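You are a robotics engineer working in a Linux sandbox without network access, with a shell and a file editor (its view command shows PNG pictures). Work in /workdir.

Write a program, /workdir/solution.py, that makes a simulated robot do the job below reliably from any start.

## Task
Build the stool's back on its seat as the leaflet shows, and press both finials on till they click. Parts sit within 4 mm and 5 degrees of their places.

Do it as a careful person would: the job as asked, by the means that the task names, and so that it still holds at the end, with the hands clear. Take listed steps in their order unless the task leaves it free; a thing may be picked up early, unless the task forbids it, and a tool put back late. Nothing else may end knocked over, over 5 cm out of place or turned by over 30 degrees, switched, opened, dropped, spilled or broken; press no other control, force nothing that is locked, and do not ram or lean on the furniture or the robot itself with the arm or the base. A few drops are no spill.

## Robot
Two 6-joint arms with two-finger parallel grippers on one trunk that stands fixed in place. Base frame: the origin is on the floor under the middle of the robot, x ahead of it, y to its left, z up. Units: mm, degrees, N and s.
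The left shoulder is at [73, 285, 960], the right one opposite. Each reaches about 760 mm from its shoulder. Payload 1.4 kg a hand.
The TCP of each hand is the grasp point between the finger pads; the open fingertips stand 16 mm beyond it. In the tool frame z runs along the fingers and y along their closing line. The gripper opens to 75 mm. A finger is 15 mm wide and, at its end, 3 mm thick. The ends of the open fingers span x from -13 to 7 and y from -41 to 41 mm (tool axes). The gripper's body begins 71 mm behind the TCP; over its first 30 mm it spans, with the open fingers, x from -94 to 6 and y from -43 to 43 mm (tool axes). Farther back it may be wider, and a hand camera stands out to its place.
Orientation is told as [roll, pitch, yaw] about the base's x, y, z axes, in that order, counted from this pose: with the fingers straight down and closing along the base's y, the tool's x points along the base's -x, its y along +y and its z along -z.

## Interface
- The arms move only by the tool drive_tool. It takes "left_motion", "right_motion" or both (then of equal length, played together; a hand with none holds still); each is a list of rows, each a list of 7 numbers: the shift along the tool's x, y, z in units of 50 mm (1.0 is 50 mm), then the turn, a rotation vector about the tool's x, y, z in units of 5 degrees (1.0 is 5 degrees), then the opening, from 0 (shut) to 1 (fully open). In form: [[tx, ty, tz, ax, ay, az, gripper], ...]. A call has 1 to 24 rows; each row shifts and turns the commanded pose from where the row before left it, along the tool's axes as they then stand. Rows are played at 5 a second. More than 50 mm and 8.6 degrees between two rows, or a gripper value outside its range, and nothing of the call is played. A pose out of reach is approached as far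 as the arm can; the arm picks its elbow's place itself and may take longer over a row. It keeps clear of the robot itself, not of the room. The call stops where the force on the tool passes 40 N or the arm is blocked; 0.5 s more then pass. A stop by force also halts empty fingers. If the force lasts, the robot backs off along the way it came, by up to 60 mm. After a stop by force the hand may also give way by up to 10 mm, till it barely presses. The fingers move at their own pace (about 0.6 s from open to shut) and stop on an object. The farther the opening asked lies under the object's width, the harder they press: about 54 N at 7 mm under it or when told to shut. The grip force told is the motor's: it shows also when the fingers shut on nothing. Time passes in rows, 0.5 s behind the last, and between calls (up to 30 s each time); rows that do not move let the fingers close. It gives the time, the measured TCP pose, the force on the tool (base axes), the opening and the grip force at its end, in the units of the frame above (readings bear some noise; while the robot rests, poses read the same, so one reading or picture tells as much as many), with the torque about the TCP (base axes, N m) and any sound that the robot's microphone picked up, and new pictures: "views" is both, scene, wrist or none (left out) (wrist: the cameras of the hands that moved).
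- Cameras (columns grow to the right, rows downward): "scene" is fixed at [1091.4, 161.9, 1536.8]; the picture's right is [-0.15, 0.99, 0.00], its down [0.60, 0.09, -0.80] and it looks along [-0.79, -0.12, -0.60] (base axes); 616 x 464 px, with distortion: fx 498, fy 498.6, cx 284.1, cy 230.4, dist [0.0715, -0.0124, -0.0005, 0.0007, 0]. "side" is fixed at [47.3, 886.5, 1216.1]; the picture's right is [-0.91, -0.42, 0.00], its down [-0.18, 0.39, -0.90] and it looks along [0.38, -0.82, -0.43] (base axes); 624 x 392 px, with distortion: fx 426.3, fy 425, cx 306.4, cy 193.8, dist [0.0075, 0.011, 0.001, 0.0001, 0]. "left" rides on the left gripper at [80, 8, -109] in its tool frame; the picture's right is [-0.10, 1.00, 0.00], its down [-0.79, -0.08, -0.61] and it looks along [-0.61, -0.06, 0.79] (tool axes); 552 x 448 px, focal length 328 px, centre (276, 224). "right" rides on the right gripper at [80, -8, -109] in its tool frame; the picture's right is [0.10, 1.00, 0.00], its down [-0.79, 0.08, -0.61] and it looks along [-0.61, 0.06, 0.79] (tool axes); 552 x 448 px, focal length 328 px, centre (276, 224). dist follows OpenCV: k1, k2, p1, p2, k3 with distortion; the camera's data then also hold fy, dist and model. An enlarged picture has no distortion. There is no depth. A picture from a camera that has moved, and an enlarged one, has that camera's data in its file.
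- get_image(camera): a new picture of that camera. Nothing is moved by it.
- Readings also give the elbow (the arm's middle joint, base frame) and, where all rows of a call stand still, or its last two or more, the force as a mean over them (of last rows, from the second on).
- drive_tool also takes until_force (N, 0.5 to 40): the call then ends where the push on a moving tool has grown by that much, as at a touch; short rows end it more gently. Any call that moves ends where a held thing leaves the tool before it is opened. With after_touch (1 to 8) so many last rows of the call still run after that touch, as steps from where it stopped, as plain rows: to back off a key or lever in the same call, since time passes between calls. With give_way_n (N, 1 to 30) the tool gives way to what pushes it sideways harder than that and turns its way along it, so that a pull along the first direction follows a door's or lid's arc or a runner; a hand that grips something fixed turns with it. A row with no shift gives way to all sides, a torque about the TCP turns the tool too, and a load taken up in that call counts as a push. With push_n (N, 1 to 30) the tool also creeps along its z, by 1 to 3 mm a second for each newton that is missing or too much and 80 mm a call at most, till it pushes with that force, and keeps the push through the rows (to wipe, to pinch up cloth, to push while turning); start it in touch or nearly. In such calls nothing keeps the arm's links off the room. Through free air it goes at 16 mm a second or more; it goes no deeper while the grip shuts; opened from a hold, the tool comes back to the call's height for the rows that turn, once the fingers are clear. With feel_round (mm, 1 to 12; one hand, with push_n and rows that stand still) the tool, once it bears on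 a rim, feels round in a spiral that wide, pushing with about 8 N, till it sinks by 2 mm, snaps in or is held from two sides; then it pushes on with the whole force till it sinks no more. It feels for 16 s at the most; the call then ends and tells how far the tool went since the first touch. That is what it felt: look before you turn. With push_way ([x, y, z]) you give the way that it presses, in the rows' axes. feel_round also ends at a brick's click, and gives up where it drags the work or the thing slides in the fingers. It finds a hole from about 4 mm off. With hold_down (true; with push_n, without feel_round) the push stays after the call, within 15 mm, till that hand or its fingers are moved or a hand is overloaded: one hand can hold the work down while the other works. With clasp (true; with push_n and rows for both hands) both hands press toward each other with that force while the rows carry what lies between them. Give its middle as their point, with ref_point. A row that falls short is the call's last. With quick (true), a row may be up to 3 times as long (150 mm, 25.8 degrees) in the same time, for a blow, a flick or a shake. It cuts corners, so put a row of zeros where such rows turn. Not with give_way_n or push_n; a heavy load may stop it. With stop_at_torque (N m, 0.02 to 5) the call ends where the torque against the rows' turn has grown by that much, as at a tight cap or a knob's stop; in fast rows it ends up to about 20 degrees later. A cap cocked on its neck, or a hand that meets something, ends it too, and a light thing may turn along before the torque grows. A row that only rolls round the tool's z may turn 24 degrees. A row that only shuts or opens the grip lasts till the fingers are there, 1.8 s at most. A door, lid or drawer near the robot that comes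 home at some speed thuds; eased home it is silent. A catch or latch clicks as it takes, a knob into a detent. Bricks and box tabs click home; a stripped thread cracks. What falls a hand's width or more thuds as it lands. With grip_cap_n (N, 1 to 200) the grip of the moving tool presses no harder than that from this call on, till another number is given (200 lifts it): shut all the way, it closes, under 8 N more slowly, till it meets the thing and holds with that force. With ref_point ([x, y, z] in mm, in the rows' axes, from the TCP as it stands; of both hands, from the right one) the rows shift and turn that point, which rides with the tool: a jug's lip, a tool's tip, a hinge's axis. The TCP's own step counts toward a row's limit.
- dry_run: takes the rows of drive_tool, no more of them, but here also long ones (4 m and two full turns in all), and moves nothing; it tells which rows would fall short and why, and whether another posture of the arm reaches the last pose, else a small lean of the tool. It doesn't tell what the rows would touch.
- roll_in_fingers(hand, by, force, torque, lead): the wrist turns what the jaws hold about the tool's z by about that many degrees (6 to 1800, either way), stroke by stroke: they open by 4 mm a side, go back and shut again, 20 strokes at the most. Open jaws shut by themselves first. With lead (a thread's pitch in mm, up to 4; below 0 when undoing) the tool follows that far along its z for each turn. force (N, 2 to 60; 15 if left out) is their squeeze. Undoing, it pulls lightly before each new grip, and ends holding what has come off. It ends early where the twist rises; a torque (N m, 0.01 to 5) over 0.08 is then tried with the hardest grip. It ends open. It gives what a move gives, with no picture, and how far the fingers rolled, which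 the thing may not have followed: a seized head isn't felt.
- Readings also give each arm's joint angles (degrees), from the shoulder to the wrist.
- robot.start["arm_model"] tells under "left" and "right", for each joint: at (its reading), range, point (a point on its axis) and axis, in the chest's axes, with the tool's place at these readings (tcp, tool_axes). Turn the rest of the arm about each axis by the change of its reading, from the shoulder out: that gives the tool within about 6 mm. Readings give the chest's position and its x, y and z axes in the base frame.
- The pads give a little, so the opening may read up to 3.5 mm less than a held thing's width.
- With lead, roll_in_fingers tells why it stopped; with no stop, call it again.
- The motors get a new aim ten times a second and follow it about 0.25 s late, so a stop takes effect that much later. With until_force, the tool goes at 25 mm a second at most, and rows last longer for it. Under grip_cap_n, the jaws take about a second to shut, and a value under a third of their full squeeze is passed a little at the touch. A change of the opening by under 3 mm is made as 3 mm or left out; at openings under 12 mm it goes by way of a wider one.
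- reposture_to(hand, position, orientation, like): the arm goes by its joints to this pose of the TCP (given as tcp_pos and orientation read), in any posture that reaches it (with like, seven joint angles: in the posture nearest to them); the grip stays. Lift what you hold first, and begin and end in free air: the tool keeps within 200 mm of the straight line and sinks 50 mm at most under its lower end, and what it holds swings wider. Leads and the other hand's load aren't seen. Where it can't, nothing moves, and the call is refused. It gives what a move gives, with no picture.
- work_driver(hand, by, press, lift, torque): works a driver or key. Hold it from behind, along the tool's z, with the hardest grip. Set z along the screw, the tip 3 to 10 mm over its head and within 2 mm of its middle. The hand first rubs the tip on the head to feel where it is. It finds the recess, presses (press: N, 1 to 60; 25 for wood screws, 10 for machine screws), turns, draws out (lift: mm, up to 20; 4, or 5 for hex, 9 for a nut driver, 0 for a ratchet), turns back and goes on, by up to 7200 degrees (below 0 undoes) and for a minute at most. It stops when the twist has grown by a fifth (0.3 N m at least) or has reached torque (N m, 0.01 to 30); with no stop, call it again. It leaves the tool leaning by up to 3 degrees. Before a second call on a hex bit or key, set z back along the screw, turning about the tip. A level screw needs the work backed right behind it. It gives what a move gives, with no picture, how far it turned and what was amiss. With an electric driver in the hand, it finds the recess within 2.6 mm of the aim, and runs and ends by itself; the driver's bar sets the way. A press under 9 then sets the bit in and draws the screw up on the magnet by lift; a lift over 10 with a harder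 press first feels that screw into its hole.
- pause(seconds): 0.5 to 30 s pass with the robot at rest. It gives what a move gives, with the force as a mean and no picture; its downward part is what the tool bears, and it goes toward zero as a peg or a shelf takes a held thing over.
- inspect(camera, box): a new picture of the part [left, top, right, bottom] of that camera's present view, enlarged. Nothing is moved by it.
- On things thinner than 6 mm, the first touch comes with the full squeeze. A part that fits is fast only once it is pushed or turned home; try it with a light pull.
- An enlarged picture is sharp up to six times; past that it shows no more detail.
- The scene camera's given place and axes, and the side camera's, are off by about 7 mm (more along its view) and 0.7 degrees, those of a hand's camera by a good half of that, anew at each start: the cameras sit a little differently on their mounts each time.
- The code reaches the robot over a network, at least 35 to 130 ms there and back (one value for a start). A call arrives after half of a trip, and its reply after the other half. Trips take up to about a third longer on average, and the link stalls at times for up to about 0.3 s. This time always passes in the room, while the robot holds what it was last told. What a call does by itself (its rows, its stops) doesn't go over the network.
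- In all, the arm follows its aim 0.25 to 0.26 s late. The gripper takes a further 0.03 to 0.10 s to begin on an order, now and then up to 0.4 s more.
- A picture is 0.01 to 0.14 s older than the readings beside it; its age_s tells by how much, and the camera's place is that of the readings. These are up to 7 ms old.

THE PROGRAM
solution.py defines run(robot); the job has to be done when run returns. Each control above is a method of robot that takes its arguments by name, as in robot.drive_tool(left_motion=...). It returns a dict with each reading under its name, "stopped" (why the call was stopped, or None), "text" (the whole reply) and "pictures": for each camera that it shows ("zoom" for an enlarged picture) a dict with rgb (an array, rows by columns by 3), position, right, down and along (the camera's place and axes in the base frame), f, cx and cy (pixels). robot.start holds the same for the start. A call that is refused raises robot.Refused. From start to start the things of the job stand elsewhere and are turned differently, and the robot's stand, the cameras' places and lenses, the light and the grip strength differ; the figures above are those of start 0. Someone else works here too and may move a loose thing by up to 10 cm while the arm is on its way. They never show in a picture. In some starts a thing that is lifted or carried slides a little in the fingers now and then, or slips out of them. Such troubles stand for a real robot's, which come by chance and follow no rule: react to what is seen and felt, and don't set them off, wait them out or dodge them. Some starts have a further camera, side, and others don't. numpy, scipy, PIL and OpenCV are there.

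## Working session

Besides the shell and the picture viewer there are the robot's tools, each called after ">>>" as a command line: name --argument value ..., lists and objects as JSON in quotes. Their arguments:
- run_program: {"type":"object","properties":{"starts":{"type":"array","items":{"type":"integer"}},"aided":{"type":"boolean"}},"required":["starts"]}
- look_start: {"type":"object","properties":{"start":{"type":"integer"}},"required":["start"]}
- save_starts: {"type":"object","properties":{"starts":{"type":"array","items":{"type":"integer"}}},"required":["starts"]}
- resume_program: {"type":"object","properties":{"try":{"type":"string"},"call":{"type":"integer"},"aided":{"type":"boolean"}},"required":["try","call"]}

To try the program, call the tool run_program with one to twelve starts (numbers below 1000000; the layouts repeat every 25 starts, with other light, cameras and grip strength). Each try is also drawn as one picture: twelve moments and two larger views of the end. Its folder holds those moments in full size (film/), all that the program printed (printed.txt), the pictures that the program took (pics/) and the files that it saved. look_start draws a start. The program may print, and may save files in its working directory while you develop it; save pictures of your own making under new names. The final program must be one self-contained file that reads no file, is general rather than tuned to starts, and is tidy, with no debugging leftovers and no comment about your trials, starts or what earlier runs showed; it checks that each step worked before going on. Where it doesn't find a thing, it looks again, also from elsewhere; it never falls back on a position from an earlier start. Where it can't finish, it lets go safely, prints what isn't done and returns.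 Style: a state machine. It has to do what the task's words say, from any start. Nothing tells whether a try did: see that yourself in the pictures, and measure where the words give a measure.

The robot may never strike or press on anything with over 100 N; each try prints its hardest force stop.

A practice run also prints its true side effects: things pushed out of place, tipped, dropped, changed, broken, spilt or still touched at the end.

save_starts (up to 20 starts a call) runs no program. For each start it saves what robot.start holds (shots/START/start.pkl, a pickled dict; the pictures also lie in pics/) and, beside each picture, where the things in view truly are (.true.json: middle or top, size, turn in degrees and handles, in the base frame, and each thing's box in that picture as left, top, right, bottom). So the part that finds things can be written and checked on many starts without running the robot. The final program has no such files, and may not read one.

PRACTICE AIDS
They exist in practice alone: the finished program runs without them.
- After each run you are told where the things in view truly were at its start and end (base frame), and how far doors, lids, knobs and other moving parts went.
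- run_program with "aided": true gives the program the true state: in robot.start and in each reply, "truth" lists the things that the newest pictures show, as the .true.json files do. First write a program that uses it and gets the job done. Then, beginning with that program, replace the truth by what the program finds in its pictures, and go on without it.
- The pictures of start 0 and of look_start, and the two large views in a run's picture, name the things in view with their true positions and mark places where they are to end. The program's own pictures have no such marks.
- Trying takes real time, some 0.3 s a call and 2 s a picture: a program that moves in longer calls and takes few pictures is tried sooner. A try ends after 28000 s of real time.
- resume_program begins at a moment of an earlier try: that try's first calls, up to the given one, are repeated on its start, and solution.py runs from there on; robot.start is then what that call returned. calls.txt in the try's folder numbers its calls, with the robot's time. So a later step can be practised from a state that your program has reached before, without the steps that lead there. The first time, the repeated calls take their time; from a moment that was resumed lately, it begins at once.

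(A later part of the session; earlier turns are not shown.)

View /workdir/tmp/a.png

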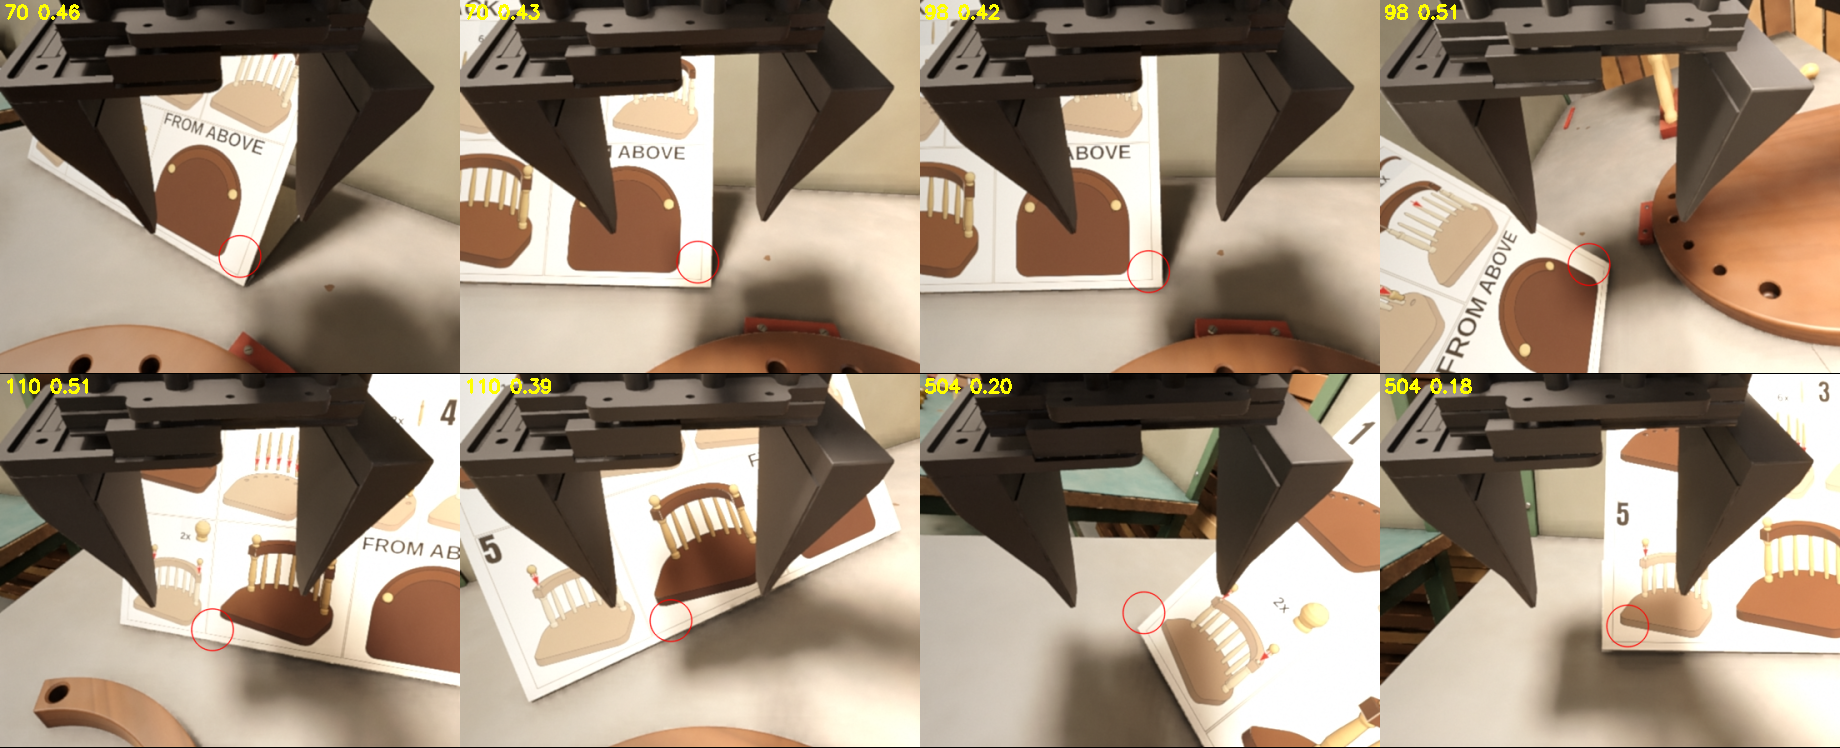

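```bash
cd /workdir; wc -l src/*.py; cat src/a_arm.py
```

```text
   581 src/a_arm.py
   273 src/b_see.py
   414 src/c_parts.py
   160 src/d_bench.py
   134 src/dbg.py
   151 src/e_plan.py
   458 src/f_job.py
  2171 total
"""Builds the stool's back: six spindles, two posts, the rail and two finials.

Places are in the seat's frame (mm, degrees): the origin is the middle of the arc of holes, on the
seat's top, and x points to the arc's crown. The holes also serve as the pattern on which each arm
learns how far its readings are off. Parts are found by fitting their outlines to the pictures of
the two hand cameras.
"""

from collections import Counter
from contextlib import suppress
from functools import lru_cache
from itertools import product

import cv2
import numpy as np
from scipy.spatial.distance import cdist
from scipy.spatial.transform import Rotation


class Trouble(Exception):
    """A step did not work; the state machine decides what follows."""


# ---------------------------------------------------------------------------------------- geometry

UP = np.array([0.0, 0.0, 1.0])
CHANCE = np.random.default_rng(1)


def norm(vectors):
    return np.linalg.norm(vectors, axis=-1)


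def unit(vectors):
    return vectors / (norm(vectors)[..., None] + 1e-12)


def heading(degrees):
    angle = np.radians(degrees)
    return np.stack([np.cos(angle), np.sin(angle), 0 * angle], -1)


def bearing(vectors):
    return np.degrees(np.arctan2(vectors[..., 1], vectors[..., 0]))


def ring(height, radius, angles=range(0, 360, 20)):
    return height * UP + radius * heading(angles)


def wrap(degrees):
    return (degrees + 180) % 360 - 180


def frame(origin=(0, 0, 0), turn=(0, 0, 0), axes=None):
    """4 x 4 poses from origins and either rotation vectors or axes (columns)."""
    if axes is None:
        turn = np.asarray(turn, float)
        axes = Rotation.from_rotvec(np.radians(turn.reshape(-1, 3))).as_matrix().reshape(turn.shape + (3,))
    origin = np.asarray(origin, float)
    pose = np.zeros(np.broadcast_shapes(origin.shape[:-1], axes.shape[:-2]) + (4, 4))
    pose[..., :3, :3], pose[..., :3, 3], pose[..., 3, 3] = axes, origin, 1
    return pose


def place(pose):
    return pose[..., :3, 3]


def turn_of(pose):
    return Rotation.from_matrix(pose[..., :3, :3]).as_rotvec(degrees=True)


def inverse(pose):
    return np.linalg.inv(pose)


def apply(pose, points):
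    return points @ np.swapaxes(pose[..., :3, :3], -1, -2) + place(pose)[..., None, :]


def at(pose, point):
    return pose[..., :3, :3] @ np.asarray(point, float) + place(pose)


def lean(pose):
    return np.degrees(np.arccos(np.clip(pose[..., 2, 2], -1, 1)))


def spun(yaw):
    return frame(turn=np.multiply.outer(yaw, UP))


def hand_pose(point, yaw, tilt):
    """The fingers point down, raised by tilt toward the heading yaw."""
    return frame(point) @ spun(yaw) @ frame(turn=np.multiply.outer(180 - np.asarray(tilt), [0, 1, 0]))


def moved_balls(pose, balls):
    """Balls are rows of x, y, z and radius."""
    centres = apply(pose, balls[:, :3])
    return np.concatenate([centres, np.broadcast_to(balls[:, 3:], centres.shape[:-1] + (1,))], -1)


# -------------------------------------------------------------------------------------------- arms

JOINT_LOW = np.array([-148.0, -88, 17, -88, 2, -118])
JOINT_HIGH = np.array([173.0, 118, 175, 88, 178, 118])
FRICTION = np.array([0.22, 1.25, 0.65, 0.75, 0.55, 0.55])  # how far a sliding joint trails its aim
LEAST_SLIDE = np.array([0.55, 0.8, 0.8, 0.8, 0.9, 0.9])   # a way that surely takes up a joint's play
STIFFNESS = np.array([24.0, 24, 24, 3, 3, 3])              # N mm for a degree, a degree
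FULL_OPENING, FULL_GRIP = 75.0, 200
BACK_OFF = 50.0                                            # how far from a grasp the hand takes its last look
TABLE = -28.0
FINGERTIP = np.array([6.0, 0.0, 15.5])                    # the corner that the hand's camera sees
SHOULDERS = {"left": np.array([60.0, 300, 960]), "right": np.array([60.0, -300, 960])}
PLINTH = np.array([[-200.0, -500, 812], [168, 500, 915]])  # the slab that both arms stand on
FIRST_LOOK = np.array([430.0, 50, 770])                   # the middle of the bench, in the base frame

# An arm's errors: joint zeros, its place, the camera's shift and turn, sag and play of the joints.
ZERO, SHIFT, LENS_SHIFT, LENS_TURN, SAG, PLAY = (slice(*ends) for ends in
                                                 [(0, 6), (6, 9), (9, 12), (12, 15), (15, 18), (18, 24)])
ERROR_SPREAD = np.r_[[2.0] * 6, [18.0] * 3, [4.0] * 3, [0.45] * 3, 0.6, 0.6, 0.3, [0.08] * 6]
VIEW_SPREAD = np.r_[[0.08] * 6, [0.4] * 3, np.zeros(15)]  # what changes from picture to picture
USUAL_PLAY = -np.array([0.1, 0.05, 0.0, 0.05, 0.1, 0.1])

FINGER_SHAPE = np.array([  # x, z and thickness, in the tool's frame
    [3, 13, 4], [-3, 13, 4], [-9, 7, 4], [3, 2, 5], [-15, -3, 5], [2, -12, 7], [-10, -15, 7], [-24, -17, 7],
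    [0, -28, 12], [-18, -32, 12], [-35, -32, 11], [-2, -45, 17], [-25, -50, 17], [-50, -50, 15],
    [-4, -61, 21], [-30, -62, 21], [-55, -62, 21], [-78, -63, 18]], float)
PALM_BALLS = np.array([[x, y, -87, 18] for x in (-78, -44, -10) for y in (-30, 0, 30)]
                      + [[-44, 0, -125, 32], [-44, 0, -160, 36]], float)
HAND = 2 * len(FINGER_SHAPE) + len(PALM_BALLS)  # the number of its balls without the camera
LINK_RADII = np.array([45.0, 45, 45, 42, 42, 42, 45, 36, 38])


def hand_balls(opening, lens=(80, 0, -109)):
    """The hand and its camera as balls in the tool's frame; the two fingers come first, row by row."""
    x, z, thickness = np.repeat(FINGER_SHAPE, 2, 0).T
    y = (opening + thickness) / 2 * np.tile([1, -1], len(FINGER_SHAPE))
    camera = np.add(lens, [3, 0, -4])
    stalk = [np.r_[camera + share * (np.array([-14, 0, -140]) - camera), 7] for share in (0.3, 0.55)]
    return np.vstack([np.c_[x, y, z, thickness / 2], PALM_BALLS, np.r_[camera, 17], *stalk])


def chain(side, joints):
    """The tool's pose and points along the arm, measured from the arm's foot."""
    q = np.moveaxis(np.radians(joints), -1, 0)[..., None]
    out = heading(joints[..., 0] * side)
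    across = np.cross(UP, out)

    def pitched(angle):
        return np.sin(angle) * out + np.cos(angle) * UP

    shoulder, forearm = 20 * out, pitched(q[1] + q[2])
    elbow = shoulder + 264 * pitched(q[1])
    wrist = elbow + 245 * forearm + 60 * pitched(q[1] + q[2] - np.pi / 2)
    pitch = q[1] + q[2] + q[3]
    under = pitched(pitch + np.pi / 2)
    z = np.sin(q[4]) * pitched(pitch) + side * np.cos(q[4]) * across
    x = np.cos(q[5]) * under + side * np.sin(q[5]) * np.cross(z, under)
    knuckle = wrist + 74 * pitched(pitch)
    links = [(shoulder + 2 * elbow) / 3, elbow, *(wrist - way * forearm for way in (190, 142, 95, 47, 0)),
             knuckle - 45 * under, knuckle - 72 * under]
    return frame(knuckle + 166.3 * z + 44 * x, axes=np.stack([x, np.cross(z, x), z], -1)), links


def unchain(side, pose):
    """Joint angles for poses measured from the arm's foot; NaN where they are out of reach."""
    x, z = pose[..., :3, 0], pose[..., :3, 2]
    knuckle = place(pose) - 166.3 * z - 44 * x
    out = heading(bearing(knuckle))
    pitch = np.arctan2((z * out).sum(-1), z[..., 2]) % (2 * np.pi)
    reach = (knuckle * out).sum(-1) - 20 - 74 * np.sin(pitch)
    rise = knuckle[..., 2] - 74 * np.cos(pitch)
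    forearm = np.hypot(245, 60)
    with np.errstate(invalid="ignore"):
        bend = np.arccos((reach ** 2 + rise ** 2 - 264 ** 2 - forearm ** 2) / (2 * 264 * forearm))
    lift = np.arctan2(reach, rise) - np.arctan2(forearm * np.sin(bend), 264 + forearm * np.cos(bend))
    elbow = bend + np.arctan2(60, 245)
    under = np.cos(pitch)[..., None] * out - np.sin(pitch)[..., None] * UP
    swivel = np.arccos(np.clip(side * (z * np.cross(UP, out)).sum(-1), -1, 1))
    roll = np.arctan2((x * np.cross(z, under)).sum(-1), (x * under).sum(-1))
    swing = np.radians(bearing(out))
    return np.degrees(np.stack([swing * side, lift, elbow, pitch - lift - elbow, swivel, roll * side], -1))


def room(joints):
    """Degrees left to the nearest joint limit; negative where the pose is out of reach."""
    return np.nan_to_num(np.minimum(joints - JOINT_LOW, JOINT_HIGH - joints).min(-1), nan=-99)


def weight_on(joints):
    """The share of their greatest load that the three pitching joints bear."""
    levers = np.sin(np.radians(np.cumsum(joints[..., 1:4], -1)))
    return levers @ np.array([[0.46, 0, 0], [0.4, 0.75, 0], [0.14, 0.25, 1]])


def read_pose(reply, name):
    axes = Rotation.from_euler("xyz", reply[name + "_orientation"], degrees=True).as_matrix()
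    return frame(reply[name + "_tcp_pos"], axes=axes * [-1, 1, -1])


def picture_pose(picture):
    axes = np.array([picture["right"], picture["down"], picture["along"]]).T
    return frame(picture["position"], axes=Rotation.from_matrix(axes).as_matrix())


class Arm:
    """One arm: what it reads, how far that is off, and its motions, which are planned in joint angles."""

    def __init__(self, robot, name):
        self.robot, self.name = robot, name
        self.side = 1 if name == "right" else -1
        self.mount = inverse(read_pose(robot.start, name)) @ picture_pose(robot.start["pictures"][name])
        self.expected = np.zeros(len(ERROR_SPREAD))
        self.expected[SHIFT], self.expected[PLAY] = SHOULDERS[name] - FIRST_LOOK, USUAL_PLAY
        self.spread = ERROR_SPREAD.copy()
        self.error, self.doubt = self.expected.copy(), np.diag(self.spread ** 2)
        self.sightings, self.white, self.learnt = [], np.ones(3), False
        self.play, self.bias = np.zeros(6), np.zeros(6)
        self.load, self.weight = np.zeros((0, 4)), 0.0  # what the hand holds, as balls, and in newtons
        self.ahead = np.zeros((0, 6))                   # postures soon to be taken
        self.joints, self.heard, self.touching = None, "", False
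        self.shunned = []                               # poses at which a grasp has failed
        self.read(robot.start)
        self.aim, self.opening = self.joints, min(self.width, FULL_OPENING)

    def read(self, reply):
        joints = self.joints_at(read_pose(reply, self.name))
        if np.isnan(joints).any():
            joints = np.delete(np.array(reply[self.name + "_joint angles"], float), 2)
        if self.joints is not None:
            self.play = np.clip(self.play + (joints - self.joints) / 0.15, -1, 1)
        self.joints, self.width, self.reply = joints, reply[self.name + "_width"], reply
        self.heard += str(reply.get("heard") or "")

    def joints_at(self, reading):
        return unchain(self.side, frame(-SHOULDERS[self.name]) @ reading)

    def true_joints(self, joints, play, error):
        sag = np.insert(weight_on(joints) * error[..., SAG], [0, 3, 3], 0, -1)
        return joints + error[..., ZERO] + sag + play * error[..., PLAY]

    def pose_at(self, joints, play=0, error=None):
        """The tool's true pose at these readings."""
        error = self.error if error is None else error
        return frame(error[..., SHIFT]) @ chain(self.side, self.true_joints(joints, play, error))[0]

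    def lens(self, error=None):
        """The camera's true pose on the tool."""
        error = self.error if error is None else error
        return frame(turn=error[..., LENS_TURN]) @ frame(error[..., LENS_SHIFT]) @ self.mount

    @property
    def pose(self):
        return self.pose_at(self.joints, self.play)

    @property
    def foot(self):
        return self.error[SHIFT]

    @property
    def gape(self):
        return max(self.opening, self.width)

    @property
    def empty(self):
        return self.width < 5

    @property
    def strained(self):
        """Whether the force on the tool is more than the joints' friction would explain."""
        return norm(np.array(self.reply[self.name + "_force"])) > 18

    def solve(self, pose):
        """The readings at which the tool truly has this pose."""
        true = unchain(self.side, frame(-self.foot) @ pose)
        first = true - self.error[ZERO]
        return first + true - self.true_joints(first, 0, self.error)

    def line(self, start, end, step=8.0):
        """Joint angles along a straight way between two poses."""
        turn = turn_of(end @ inverse(start))
        count = int(max(norm(place(end) - place(start)) / step, norm(turn) / 3)) + 2
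        shares = np.linspace(0, 1, count)[:, None]
        axes = frame(turn=shares * turn)[:, :3, :3] @ start[:3, :3]
        return self.solve(frame(place(start) + shares * (place(end) - place(start)), axes=axes))

    def balls(self, joints, opening=None, laden=True):
        """The hand (fingers first), what it holds and the arm, as balls."""
        hand = hand_balls(self.gape if opening is None else opening, place(self.lens()))
        hand = np.vstack([hand, self.load]) if laden else hand
        pose, links = chain(self.side, self.true_joints(joints, 0, self.error))
        links = np.insert(np.stack(links, -2), 3, LINK_RADII, -1)
        return np.concatenate([moved_balls(pose, hand), links], -2) + np.r_[self.foot, 0]

    def screen(self):
        """The hand as balls that cover all it hides from a camera."""
        balls = self.balls(self.joints, laden=False)
        balls[:2 * len(FINGER_SHAPE), 3] += 4
        return balls

    def play_rows(self, aims, **options):
        """Sends joint aims, one a row, as the tool's own steps."""
        aims = np.clip(aims, JOINT_LOW + 0.5, JOINT_HIGH - 0.5)
        for first in range(0, len(aims), 24):
            way = np.vstack([self.aim, aims[first:first + 24]])
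            if not self.drive(way, **options):
                return
            was_touching, self.touching = self.touching, "leant on" in self.reply["text"]
            if self.touching and not was_touching:
                self.drive(way[::-1])
                raise Trouble(f"the {self.name} arm has touched something")

    def drive(self, way, **options):
        """One call, from the present aim through further ones; False if it falls short."""
        poses = chain(self.side, way)[0]
        steps = inverse(poses[:-1]) @ poses[1:]
        rows = np.c_[place(steps) / 50, turn_of(steps) / 5, np.full(len(steps), self.opening / FULL_OPENING)]
        self.read(self.robot.drive_tool(**{self.name + "_motion": rows.tolist()}, **options))
        self.aim = way[-1]
        self.check_stop()
        if "out of reach" in self.reply["text"]:
            self.stand()
            return False
        return True

    def check_stop(self):
        if self.reply["stopped"]:
            self.aim = self.joints
            raise Trouble(f"the {self.name} arm was {self.reply['stopped']}")

    def relax(self):
        """Stops pressing on whatever the hand has met."""
        if self.name in (self.reply["stopped"] or ""):
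            self.aim = self.joints
        elif self.strained:
            self.bias = np.zeros(6)
            self.play_rows(self.rows_to(self.joints, 10))

    def stand(self):
        """Makes the measured pose the commanded one; after a row has fallen short, the latter is not known."""
        keys = ("tcp_pos", "orientation", "joint angles")
        position, orientation, joints = (self.reply[f"{self.name}_{key}"] for key in keys)
        self.aim = self.joints
        self.read(self.robot.reposture_to(hand=self.name, position=position, orientation=orientation, like=joints))

    def paced(self, waypoints, speed):
        """Rows that pass the waypoints at up to speed (mm a row), easing in and out."""
        dense = np.vstack([np.linspace(a, b, 12) for a, b in zip(waypoints[:-1], waypoints[1:])])
        poses = chain(self.side, dense)[0]
        steps = inverse(poses[:-1]) @ poses[1:]
        way = np.r_[0, np.cumsum(np.maximum(norm(place(steps)), 5.5 * norm(turn_of(steps))) + 1e-6)]
        count = int(way[-1] / speed) + 3
        paces = np.minimum(1, np.minimum(np.arange(count) + 1, count - np.arange(count)) / 3)
        marks = np.cumsum(paces) / paces.sum() * way[-1]
        return np.stack([np.interp(marks, way, column) for column in dense.T], -1)

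    def rows_to(self, aim, speed):
        return self.paced(np.array([self.aim, aim]), speed)

    def drag(self, way):
        """How far the joints' aims must lie beyond their angles while they go this way."""
        return self.bias + self.bend(self.joints, -self.weight) + FRICTION * np.clip(way / 0.4, -1, 1)

    def sweep(self, waypoints, speed=38):
        """A quick move through free air."""
        ways, self.bias = np.diff(np.vstack([self.joints, waypoints]), axis=0), 0.5 * self.bias
        rows = self.paced(np.vstack([self.aim, waypoints + 0.4 * self.drag(0 * ways) + 0.6 * self.drag(ways)]), speed)
        self.play_rows(rows)
        self.read(self.robot.pause(seconds=1.0))
        self.check_stop()
        miss = inverse(self.pose_at(waypoints[-1])) @ self.pose_at(self.joints)
        if norm(place(miss)) > 35 or norm(turn_of(miss)) > 8:
            self.stand()
            raise Trouble(f"the {self.name} arm has not arrived")

    def glide(self, path, speed=10, **options):
        """A slow move that keeps close to its path, because the joints' friction is allowed for."""
        if room(path).min() < np.clip(room(path[0]) - 0.5, -3, 1):
            raise Trouble(f"the {self.name} arm cannot reach along the way")
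        rows = self.paced(path, speed)
        ahead = np.vstack([rows[1:], rows[-1:]]) - np.vstack([path[:1], rows[:-1]])
        aims = rows + self.drag(ahead * len(rows) * 0.5)
        self.play_rows(np.vstack([self.rows_to(aims[0], 30), aims[1:], aims[-1], aims[-1]]), **options)

    def glide_to(self, pose, speed=10, **options):
        self.glide(self.line(self.pose_at(self.joints), pose), speed, **options)

    def approach(self, pose, back, tolerance, points=((0, 0, 0),), slack=0.0):
        """Comes to a pose from the offset back with all joints sliding; again till the tool's points are in line.

        slack is the share of a miss along that way which does not count.
        """
        goal, start, points = self.solve(pose), self.solve(frame(back) @ pose), np.array(points, float)
        if min(room(goal), room(start)) < 1:
            raise Trouble(f"the {self.name} arm cannot reach the place")
        way = np.where(goal - start > -0.3, 1, -1) * np.maximum(abs(goal - start), LEAST_SLIDE)
        scale = max(1, 0.55 / np.sin(np.radians(goal[2] - 14) / 2))  # a stretched arm needs wider corrections
        for _ in range(3):
            run_up = goal - way + self.drag(-way)
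            slide = np.linspace(goal - way, goal, 7) + self.drag(way)
            self.play_rows(np.vstack([self.rows_to(run_up, 20), run_up, slide, slide[[-1, -1]]]))
            correction = np.clip(0.5 * (goal - self.joints), -0.6 * scale, 0.6 * scale)
            self.bias = np.clip(self.bias + correction, -2 * scale, 2 * scale)
            misses = apply(self.pose_at(self.joints), points) - apply(pose, points)
            miss = norm(misses - slack * np.outer(misses @ unit(back), unit(back))).max()
            if miss < tolerance or (self.strained and miss > 3):  # in line, or blocked
                break

    def shift(self, way, speed=10):
        self.glide_to(frame(way) @ self.pose_at(self.joints), speed)

    def leave(self, ways, speed):
        """Moves straight by the first of these ways that is within reach."""
        pose = self.pose_at(self.joints)
        paths = [self.line(pose, frame(way) @ pose) for way in ways]
        self.glide(next((path for path in paths if room(path).min() >= 1), paths[0]), speed)

    def rise(self, height):
        self.leave([height * UP, 0.6 * height * UP, 0.3 * height * UP], 7)

    def back_off(self):
        self.leave([-BACK_OFF * self.pose[:3, 2], -0.6 * BACK_OFF * self.pose[:3, 2], BACK_OFF * UP], 12)

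    def bend(self, joints, force):
        """How far the joints' aims must lie beyond these angles for the hand to push straight down with force."""
        heights = place(self.pose_at(joints + np.vstack([np.zeros(6), 0.1 * np.eye(6)])))[:, 2]
        return -force * (heights[1:] - heights[0]) / 0.1 / STIFFNESS

    def sink(self, pose, force, **options):
        """Lowers the hand to a pose against a drag that grows to force; unforeseen, that would bend it off its line."""
        path = self.line(self.pose_at(self.joints), pose, 3)
        self.glide(path + np.outer(np.linspace(-0.35, 1, len(path)).clip(0), self.bend(path[-1], force)), 5, **options)

    def lean_on(self, rest, force):
        """Pushes down with force on what the hand touches at the joint angles rest."""
        bend = self.bend(rest, force)
        self.play_rows(self.rows_to(rest + bend + self.drag(bend), 6))

    def grip(self, opening, force=FULL_GRIP):
        self.opening = opening
        self.play_rows(np.tile(self.aim, (3, 1)), grip_cap_n=force)


# ------------------------------------------------------------------------------------ free space

def box(low, high, rounding=0.0):
    """An upright box between two corners, with rounded upright edges."""
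    return np.array(low, np.float32), np.array(high, np.float32), rounding


def box_distance(points, boxes, reach=80.0):
    x, y, z = np.ascontiguousarray(points.reshape(-1, 3).T, np.float32)
    least = np.full(len(x), reach, np.float32)
    for low, high, rounding in boxes:
        near = np.flatnonzero((z < high[2] + reach) & (x > low[0] - reach) & (x < high[0] + reach)
                              & (y > low[1] - reach) & (y < high[1] + reach))
        along, across, rise = (np.maximum(low[k] - way[near], way[near] - high[k]) for k, way in enumerate((x, y, z)))
        least[near] = np.minimum(least[near], outside(outside(along + rounding, across + rounding) - rounding, rise))
    return least.reshape(points.shape[:-1])


def outside(a, b):
    """The distance from a corner, given the distances from its two faces."""
    return np.sqrt(np.maximum(a, 0) ** 2 + np.maximum(b, 0) ** 2) + np.minimum(np.maximum(a, b), 0)


def ball_distance(points, groups, reach=80.0):
    flat = points.reshape(-1, 3)
    x, y, z = np.ascontiguousarray(flat.T, np.float32)
    least = np.full(len(flat), reach)
    for balls in groups:
        low, high = (balls[:, :3] - balls[:, 3:]).min(0) - reach, (balls[:, :3] + balls[:, 3:]).max(0) + reach
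        near = np.flatnonzero((x > low[0]) & (x < high[0]) & (y > low[1]) & (y < high[1])
                              & (z > low[2]) & (z < high[2]))
        for some in np.array_split(near, len(near) // 30000 + 1):
            least[some] = np.minimum(least[some], (cdist(flat[some], balls[:, :3]) - balls[:, 3]).min(1))
    return least.reshape(points.shape[:-1])


class Space:
    """What stands in the arms' way, and ways round it."""

    MARGIN = 28.0

    def __init__(self, arms):
        self.arms, self.boxes, self.things = arms, {}, {}

    def supposing(self, things):
        """The same space with other things in it."""
        space = Space(self.arms)
        space.boxes, space.things = self.boxes, things
        return space

    def ground(self, points):
        """The height of the top on which something would lie at each point."""
        heights = np.full(points.shape[:-1], -np.inf)
        for low, high, rounding in self.boxes.values():
            if high[2] <= 0:
                over = box_distance(points * [1, 1, 0] + high * UP, [(low, high, rounding)]) <= 0
                heights = np.where(over, np.maximum(heights, high[2]), heights)
        return heights

    def in_sight(self, eye, points, screens, ignore=()):
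        """Whether nothing lies between the eye and each point; screens are further groups of balls."""
        ways = eye[..., None, :] - points
        marks = np.minimum(np.r_[2, 6, np.arange(11, 130, 5), np.arange(130, 400, 12)], norm(ways)[..., None] - 30)
        samples = points[..., None, :] + marks[..., None] * unit(ways)[..., None, :]
        boxes = [each for name, each in self.boxes.items() if not name.startswith("unseen")]
        things = [balls * [1, 1, 1, 0.8] for name, balls in self.things.items() if name not in ignore]
        return ((box_distance(samples, boxes, 1.0).min(-1) > -1)
                & (ball_distance(samples[..., 2:, :], screens + things, 1.0).min(-1) > 0))

    def gap(self, balls, ignore=()):
        """For each set of balls that lies on a top, its distance from what stands beside it."""
        things = [thing for name, thing in self.things.items() if name not in ignore]
        boxes = [each for name, each in self.boxes.items() if name not in ("table", "unseen left", "unseen right")]
        to_boxes = box_distance(balls[..., :3], boxes)
        to_boxes[self.ground(balls[..., :3]) > TABLE] = np.inf
        return (np.minimum(to_boxes, ball_distance(balls[..., :3], things)) - balls[..., 3]).min(-1)

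    def clearance(self, arm, joints, opening=None, ignore=(), laden=True):
        """For each set of joint angles, the gap between the arm and what is nearest."""
        balls = arm.balls(joints, opening, laden)
        plinth = box(*(arm.foot - SHOULDERS[arm.name] + PLINTH))
        column = box(arm.foot - [62, 62, 70], arm.foot + [62, 62, 70], 62)
        boxes = [plinth, column] + [each for name, each in self.boxes.items() if name not in ignore]
        groups = [other.balls(posture) + [0, 0, 0, 20] for other in self.arms
                  if other is not arm and other.name not in ignore for posture in (other.joints, *other.ahead)]
        groups += [thing for name, thing in self.things.items() if name not in ignore]
        to_boxes = box_distance(balls[..., :3], boxes) - balls[..., 3]
        to_boxes[..., :10] *= 3  # the fingertips may come close to a top
        as_read = frame(arm.foot) @ chain(arm.side, joints)[0] @ inverse(arm.pose_at(joints))
        guarded = box_distance(apply(as_read, balls[..., :HAND, :3]), [plinth]) - balls[..., :HAND, 3] - 12
        to_boxes[..., :HAND] = np.minimum(to_boxes[..., :HAND], guarded)  # the robot guards itself by its readings
        return np.minimum(to_boxes, ball_distance(balls[..., :3], groups) - balls[..., 3]).min(-1)

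    def route(self, arm, goal):
        """Waypoints to the goal: straight if that is clear, else the shortest clear detour."""
        ends = np.array([arm.joints, goal])
        poses, end_gaps = arm.pose_at(ends), self.clearance(arm, ends)

        def lack(vias):
            """The share of the wanted gap that is missing, row by row."""
            joints = arm.paced(np.vstack([ends[0], *vias, goal]), 22)
            from_ends = norm(place(arm.pose_at(joints))[:, None] - place(poses))
            need = np.minimum((end_gaps - 3 + 0.15 * from_ends).min(1), self.MARGIN)
            return ((need - self.clearance(arm, joints)) / np.maximum(need, 9)).clip(0)

        def length(vias):
            return (norm(np.diff(np.vstack([ends[0], *vias, goal]), axis=0) * [8, 8, 6, 3, 3, 1.5])).sum()

        detours = [np.zeros((0, 6))]
        for scale in (20, 40, 70, 100, 140, 180, 230):
            for _ in range(20):
                shifts = scale * (CHANCE.normal(size=(2, 3)) * 0.35 + UP * CHANCE.uniform(0, 1.4, (2, 1)))
                shifts += unit(arm.foot - place(poses)) * scale * CHANCE.uniform(-0.3, 1.2, (2, 1))
                vias = arm.solve(frame(shifts) @ poses)
                vias = vias[(room(vias) > 4) & (CHANCE.random(2) < 0.85)]
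                detours += [vias] if len(vias) else []

        def trials():
            """Ever longer detours, then small changes to the best one."""
            yield from sorted(detours, key=length)
            for _ in range(300):
                way, leg = np.vstack([ends[0], best, goal]), CHANCE.integers(len(best) + 1)
                vias = np.insert(best, leg, way[leg:leg + 2].mean(0), 0) if len(best) < 4 else best.copy()
                vias[min(leg, len(vias) - 1)] += CHANCE.normal(size=6) * CHANCE.uniform(1, 14)
                if least.max() > 0.2 and room(vias).min() > 4:
                    yield vias

        best, least = None, np.array([np.inf])
        for vias in trials():
            best, least = min((best, least), (vias, lack(vias)), key=lambda pair: norm(pair[1]))
            if not least.any():
                break
        if least.max() > 0.4:
            raise Trouble(f"the {arm.name} arm finds no clear way")
        return np.vstack([best, goal])
```

```bash
cd /workdir; cat src/e_plan.py
```

```text
# ---------------------------------------------------------------------------------------- planning

SPARE = 26.0      # how much wider than a part the fingers open
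LIFT = 45.0


class Goal:
    """A place in the finished back.

    Its part first meets the others at entry above it; the points marks must be in line by then. The mates
    are shapes that stand in place before it, each with the doubt about its pose.
    """

    def __init__(self, name, part, origin, entry, tolerance=1.2, marks=((0, 0, 0),), mates=(), hole=None):
        self.name, self.part, self.pose, self.hole = name, part, frame(origin), hole
        self.entry, self.tolerance, self.marks, self.mates = entry, tolerance, np.array(marks, float), mates

    def holds(self, pose):
        """Whether a part with this pose sits in this place."""
        misses = apply(pose, self.marks) - apply(self.pose, self.marks)
        return norm(misses[:, :2]).max() < 9 and -8 < misses[:, 2].mean() < 3.8 and lean(pose) < 4.5


POST_HOLES = {"left": 7, "right": 0}
PEG_GOALS = [Goal(f"spindle {hole}", SPINDLE, HOLES[hole] - 20 * UP, 20, hole=hole) for hole in range(6, 0, -1)]
PEG_GOALS += [Goal(f"{side} post", POST, HOLES[hole] - 20 * UP, 20, hole=hole) for side, hole in POST_HOLES.items()]
ALL_PEGS = joined(PEG_GOALS)
RAIL_GOAL = Goal("rail", RAIL, 130 * UP, 44, 2.2, HOLES[[0, 7]], [(ALL_PEGS, [2, 2, 1.5, 0.25, 0.25, 0.4])])
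FINIAL_GOALS = [Goal(f"{side} finial", FINIAL, HOLES[hole] + 162 * UP, 12,
                     mates=[(ALL_PEGS, [2, 2, 0.8, 0.25, 0.25, 0.4]),
                            (joined([Goal("pin", PIN, HOLES[hole] + 160 * UP, 0)]), [1.5, 1.5, 0.5, 0, 0, 0])])
                for side, hole in POST_HOLES.items()]
GOALS = [*PEG_GOALS, RAIL_GOAL, *FINIAL_GOALS]
BUILT_BACK = {goal.name: moved_balls(goal.pose, goal.part.balls) for goal in GOALS if goal.part is not FINIAL}


class Piece:
    """One of the parts on the bench, where it was last seen."""

    def __init__(self, name, part, pose):
        self.name, self.part, self.pose = name, part, pose
        self.fresh = False    # whether it has been seen closely since the last move
        self.guessed = False  # whether only a search has shown it so far

    @property
    def racked(self):
        return self.part in (SPINDLE, POST) and lean(self.pose) < 35 and norm(place(self.pose)) > 170


class Move:
    """One carry: an arm takes a piece with the hand at a pose and brings it to a stop or, with none, to the goal."""

    def __init__(self, cost, piece, goal, arm, hand, grasp, stop):
        self.cost, self.piece, self.goal, self.arm, self.stop = cost, piece, goal, arm, stop
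        self.hand, self.grasp, self.failures = hand, grasp, 0
        self.ties = {}  # for each arm, how its last view of the goal had to be corrected


class Planner:
    """Chooses arms and grasps, and stops at which a part is put down and taken anew."""

    STOP_COST = 14.0

    def __init__(self, space):
        self.space = space

    def rate(self, arm, piece, poses, grasps, rise=LIFT):
        """For each pose of the piece and each grasp, the cost (infinite if it cannot be done) and the hand's pose."""
        twins = [piece.part.twins(pose, (0, -12, 12) if len(poses) == 1 else (0,)) for pose in poses]
        hands = np.concatenate(twins)[:, None] @ grasps
        able = (abs(hands[..., 2, 1]) < 0.35) & (hands[..., 2, 2] < 0.1)
        level = hands[able]
        joints = arm.solve(np.array([level, frame(rise * UP) @ level, level @ frame([0, 0, -BACK_OFF])]))
        rooms, gaps = room(joints).min(0), np.full(able.sum(), -99.0)
        gaps[rooms > 4] = self.space.clearance(arm, joints[:, rooms > 4], piece.part.width + SPARE,
                                               ignore=[piece.name, "left", "right"], laden=False).min(0)
        strain = ((joints[0, :, 4] - 90) / 40) ** 2 + ((20 - rooms).clip(0) / 6) ** 2 + ((14 - gaps).clip(0) / 4) ** 2
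        strain += norm(place(level) - arm.foot) / 200 + 40 * (gaps < 2)
        for pose in arm.shunned:
            alike = (level[:, :3, :3] * pose[:3, :3]).sum((1, 2)) > 1 + 2 * np.cos(np.radians(22))
            strain += 10 * alike * (norm(place(level) - place(pose)) < 35)
        costs = np.full(able.shape, np.inf)
        costs[able] = np.where(gaps > -6, strain + (level[:, 2, 1] / 0.2) ** 2, np.inf)
        ends = np.cumsum([len(each) for each in twins])
        best = np.array([first + costs[first:last].argmin(0) for first, last in zip(np.r_[0, ends], ends)])
        return costs[best, np.arange(len(grasps))], hands[best, np.arange(len(grasps))]

    def stops(self, piece, lying):
        """Free places to lay the piece down so, and their costs: the rail beside the seat, the others on it."""
        part = piece.part
        if part is RAIL:
            side = np.sign(at(piece.pose, part.middle)[1])
            x, y, yaws = combinations([-20, 15, 50], [335 * side, 375 * side], range(0, 360, 15))
        elif part is FINIAL:
            x, y, yaws = combinations([-92, -55], [-100, -35, 35, 100], range(0, 360, 20))
        else:
            x, y, yaws = combinations([-40], [-55, 0, 55], range(0, 360, 20))
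        poses = frame(np.c_[x, y, 0 * x + TABLE * (part is RAIL)]) @ spun(yaws) @ lying
        if part is FINIAL:
            poses = np.vstack([poses, frame(np.c_[x, y, 0 * x][yaws == 0])])
        gaps = self.space.gap(moved_balls(poses, part.balls), [piece.name])
        costs = ((45 - gaps).clip(0) / 15) ** 2
        if part is FINIAL:  # standing, it is best well clear of the back; lying, it may roll over the edge
            costs += np.where(lean(poses) < 35, (place(poses)[:, 0] + 100) / 25, (norm(place(poses)) - 70) / 15)
        return poses[gaps > 18], costs[gaps > 18]

    def best_move(self, piece, goal, with_stops):
        """The first move of the cheapest way to the goal; its cost is infinite where there is none."""
        part, arms, tables = piece.part, self.space.arms, []
        later = Planner(self.space.supposing(self.space.things | BUILT_BACK)) if part is FINIAL else self
        stops, stop_costs = later.stops(piece, part.lying) if with_stops else (np.zeros((0, 4, 4)), np.zeros(0))
        for arm in arms:
            first, hands = self.rate(arm, piece, [piece.pose], part.grasps)
            last = later.rate(arm, piece, [goal.pose], part.grasps, goal.entry + 25)[0] + part.last_grasp_costs
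            worth_trying = np.union1d(*(np.argsort(costs[0] + part.grasp_costs)[:30] for costs in (first, last)))
            if part.turned:
                worth_trying = np.union1d(worth_trying, np.flatnonzero(part.grasp_costs < 2.5))
            between = np.full((len(stops), len(part.grasps)), np.inf)
            if len(stops):
                between[:, worth_trying] = later.rate(arm, piece, stops, part.grasps[worth_trying])[0]
            taking = np.vstack([first, between]) + part.grasp_costs
            if part is FINIAL:  # it goes on its pin only after standing upright, which leaves no doubt about its axis
                taking[np.ix_(lean(np.array([piece.pose, *stops])) > 35, np.isfinite(part.last_grasp_costs))] = np.inf
            tables.append((taking, np.vstack([between, last]), hands[0]))
        to_go = np.r_[np.full(len(stops), np.inf), 0]
        for _ in range(3):
            onward = [(taking[1:] + (putting + to_go[:, None]).min(0)).min(1) for taking, putting, _ in tables]
            to_go[:-1] = np.min(onward, 0) + stop_costs + self.STOP_COST
        totals = np.array([taking[0] + putting + to_go[:, None] for taking, putting, _ in tables])
        which, stop, grasp = np.unravel_index(totals.argmin(), totals.shape)
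        hand = tables[which][2][grasp]
        return Move(totals.min(), piece, goal, arms[which], hand, part.grasps[grasp], [*stops, None][stop])

    def plan(self, pieces, goals):
        """The best next move for any of these pieces and goals, or None."""
        for with_stops, limit in ((False, 24), (True, np.inf)):
            moves = [self.best_move(piece, goal, with_stops) for piece in pieces for goal in goals]
            move = min(moves, key=lambda move: move.cost)
            if move.cost < limit:
                return move
        return None

    def ease(self, piece):
        return min((self.rate(arm, piece, [piece.pose], piece.part.grasps)[0] + piece.part.grasp_costs).min()
                   for arm in self.space.arms)

    def gets_shut_in(self, piece):
        """Whether the piece is easier to take now than with the rack empty and the back built."""
        return self.ease(piece) + 1.5 < Planner(self.space.supposing(BUILT_BACK)).ease(piece)
```

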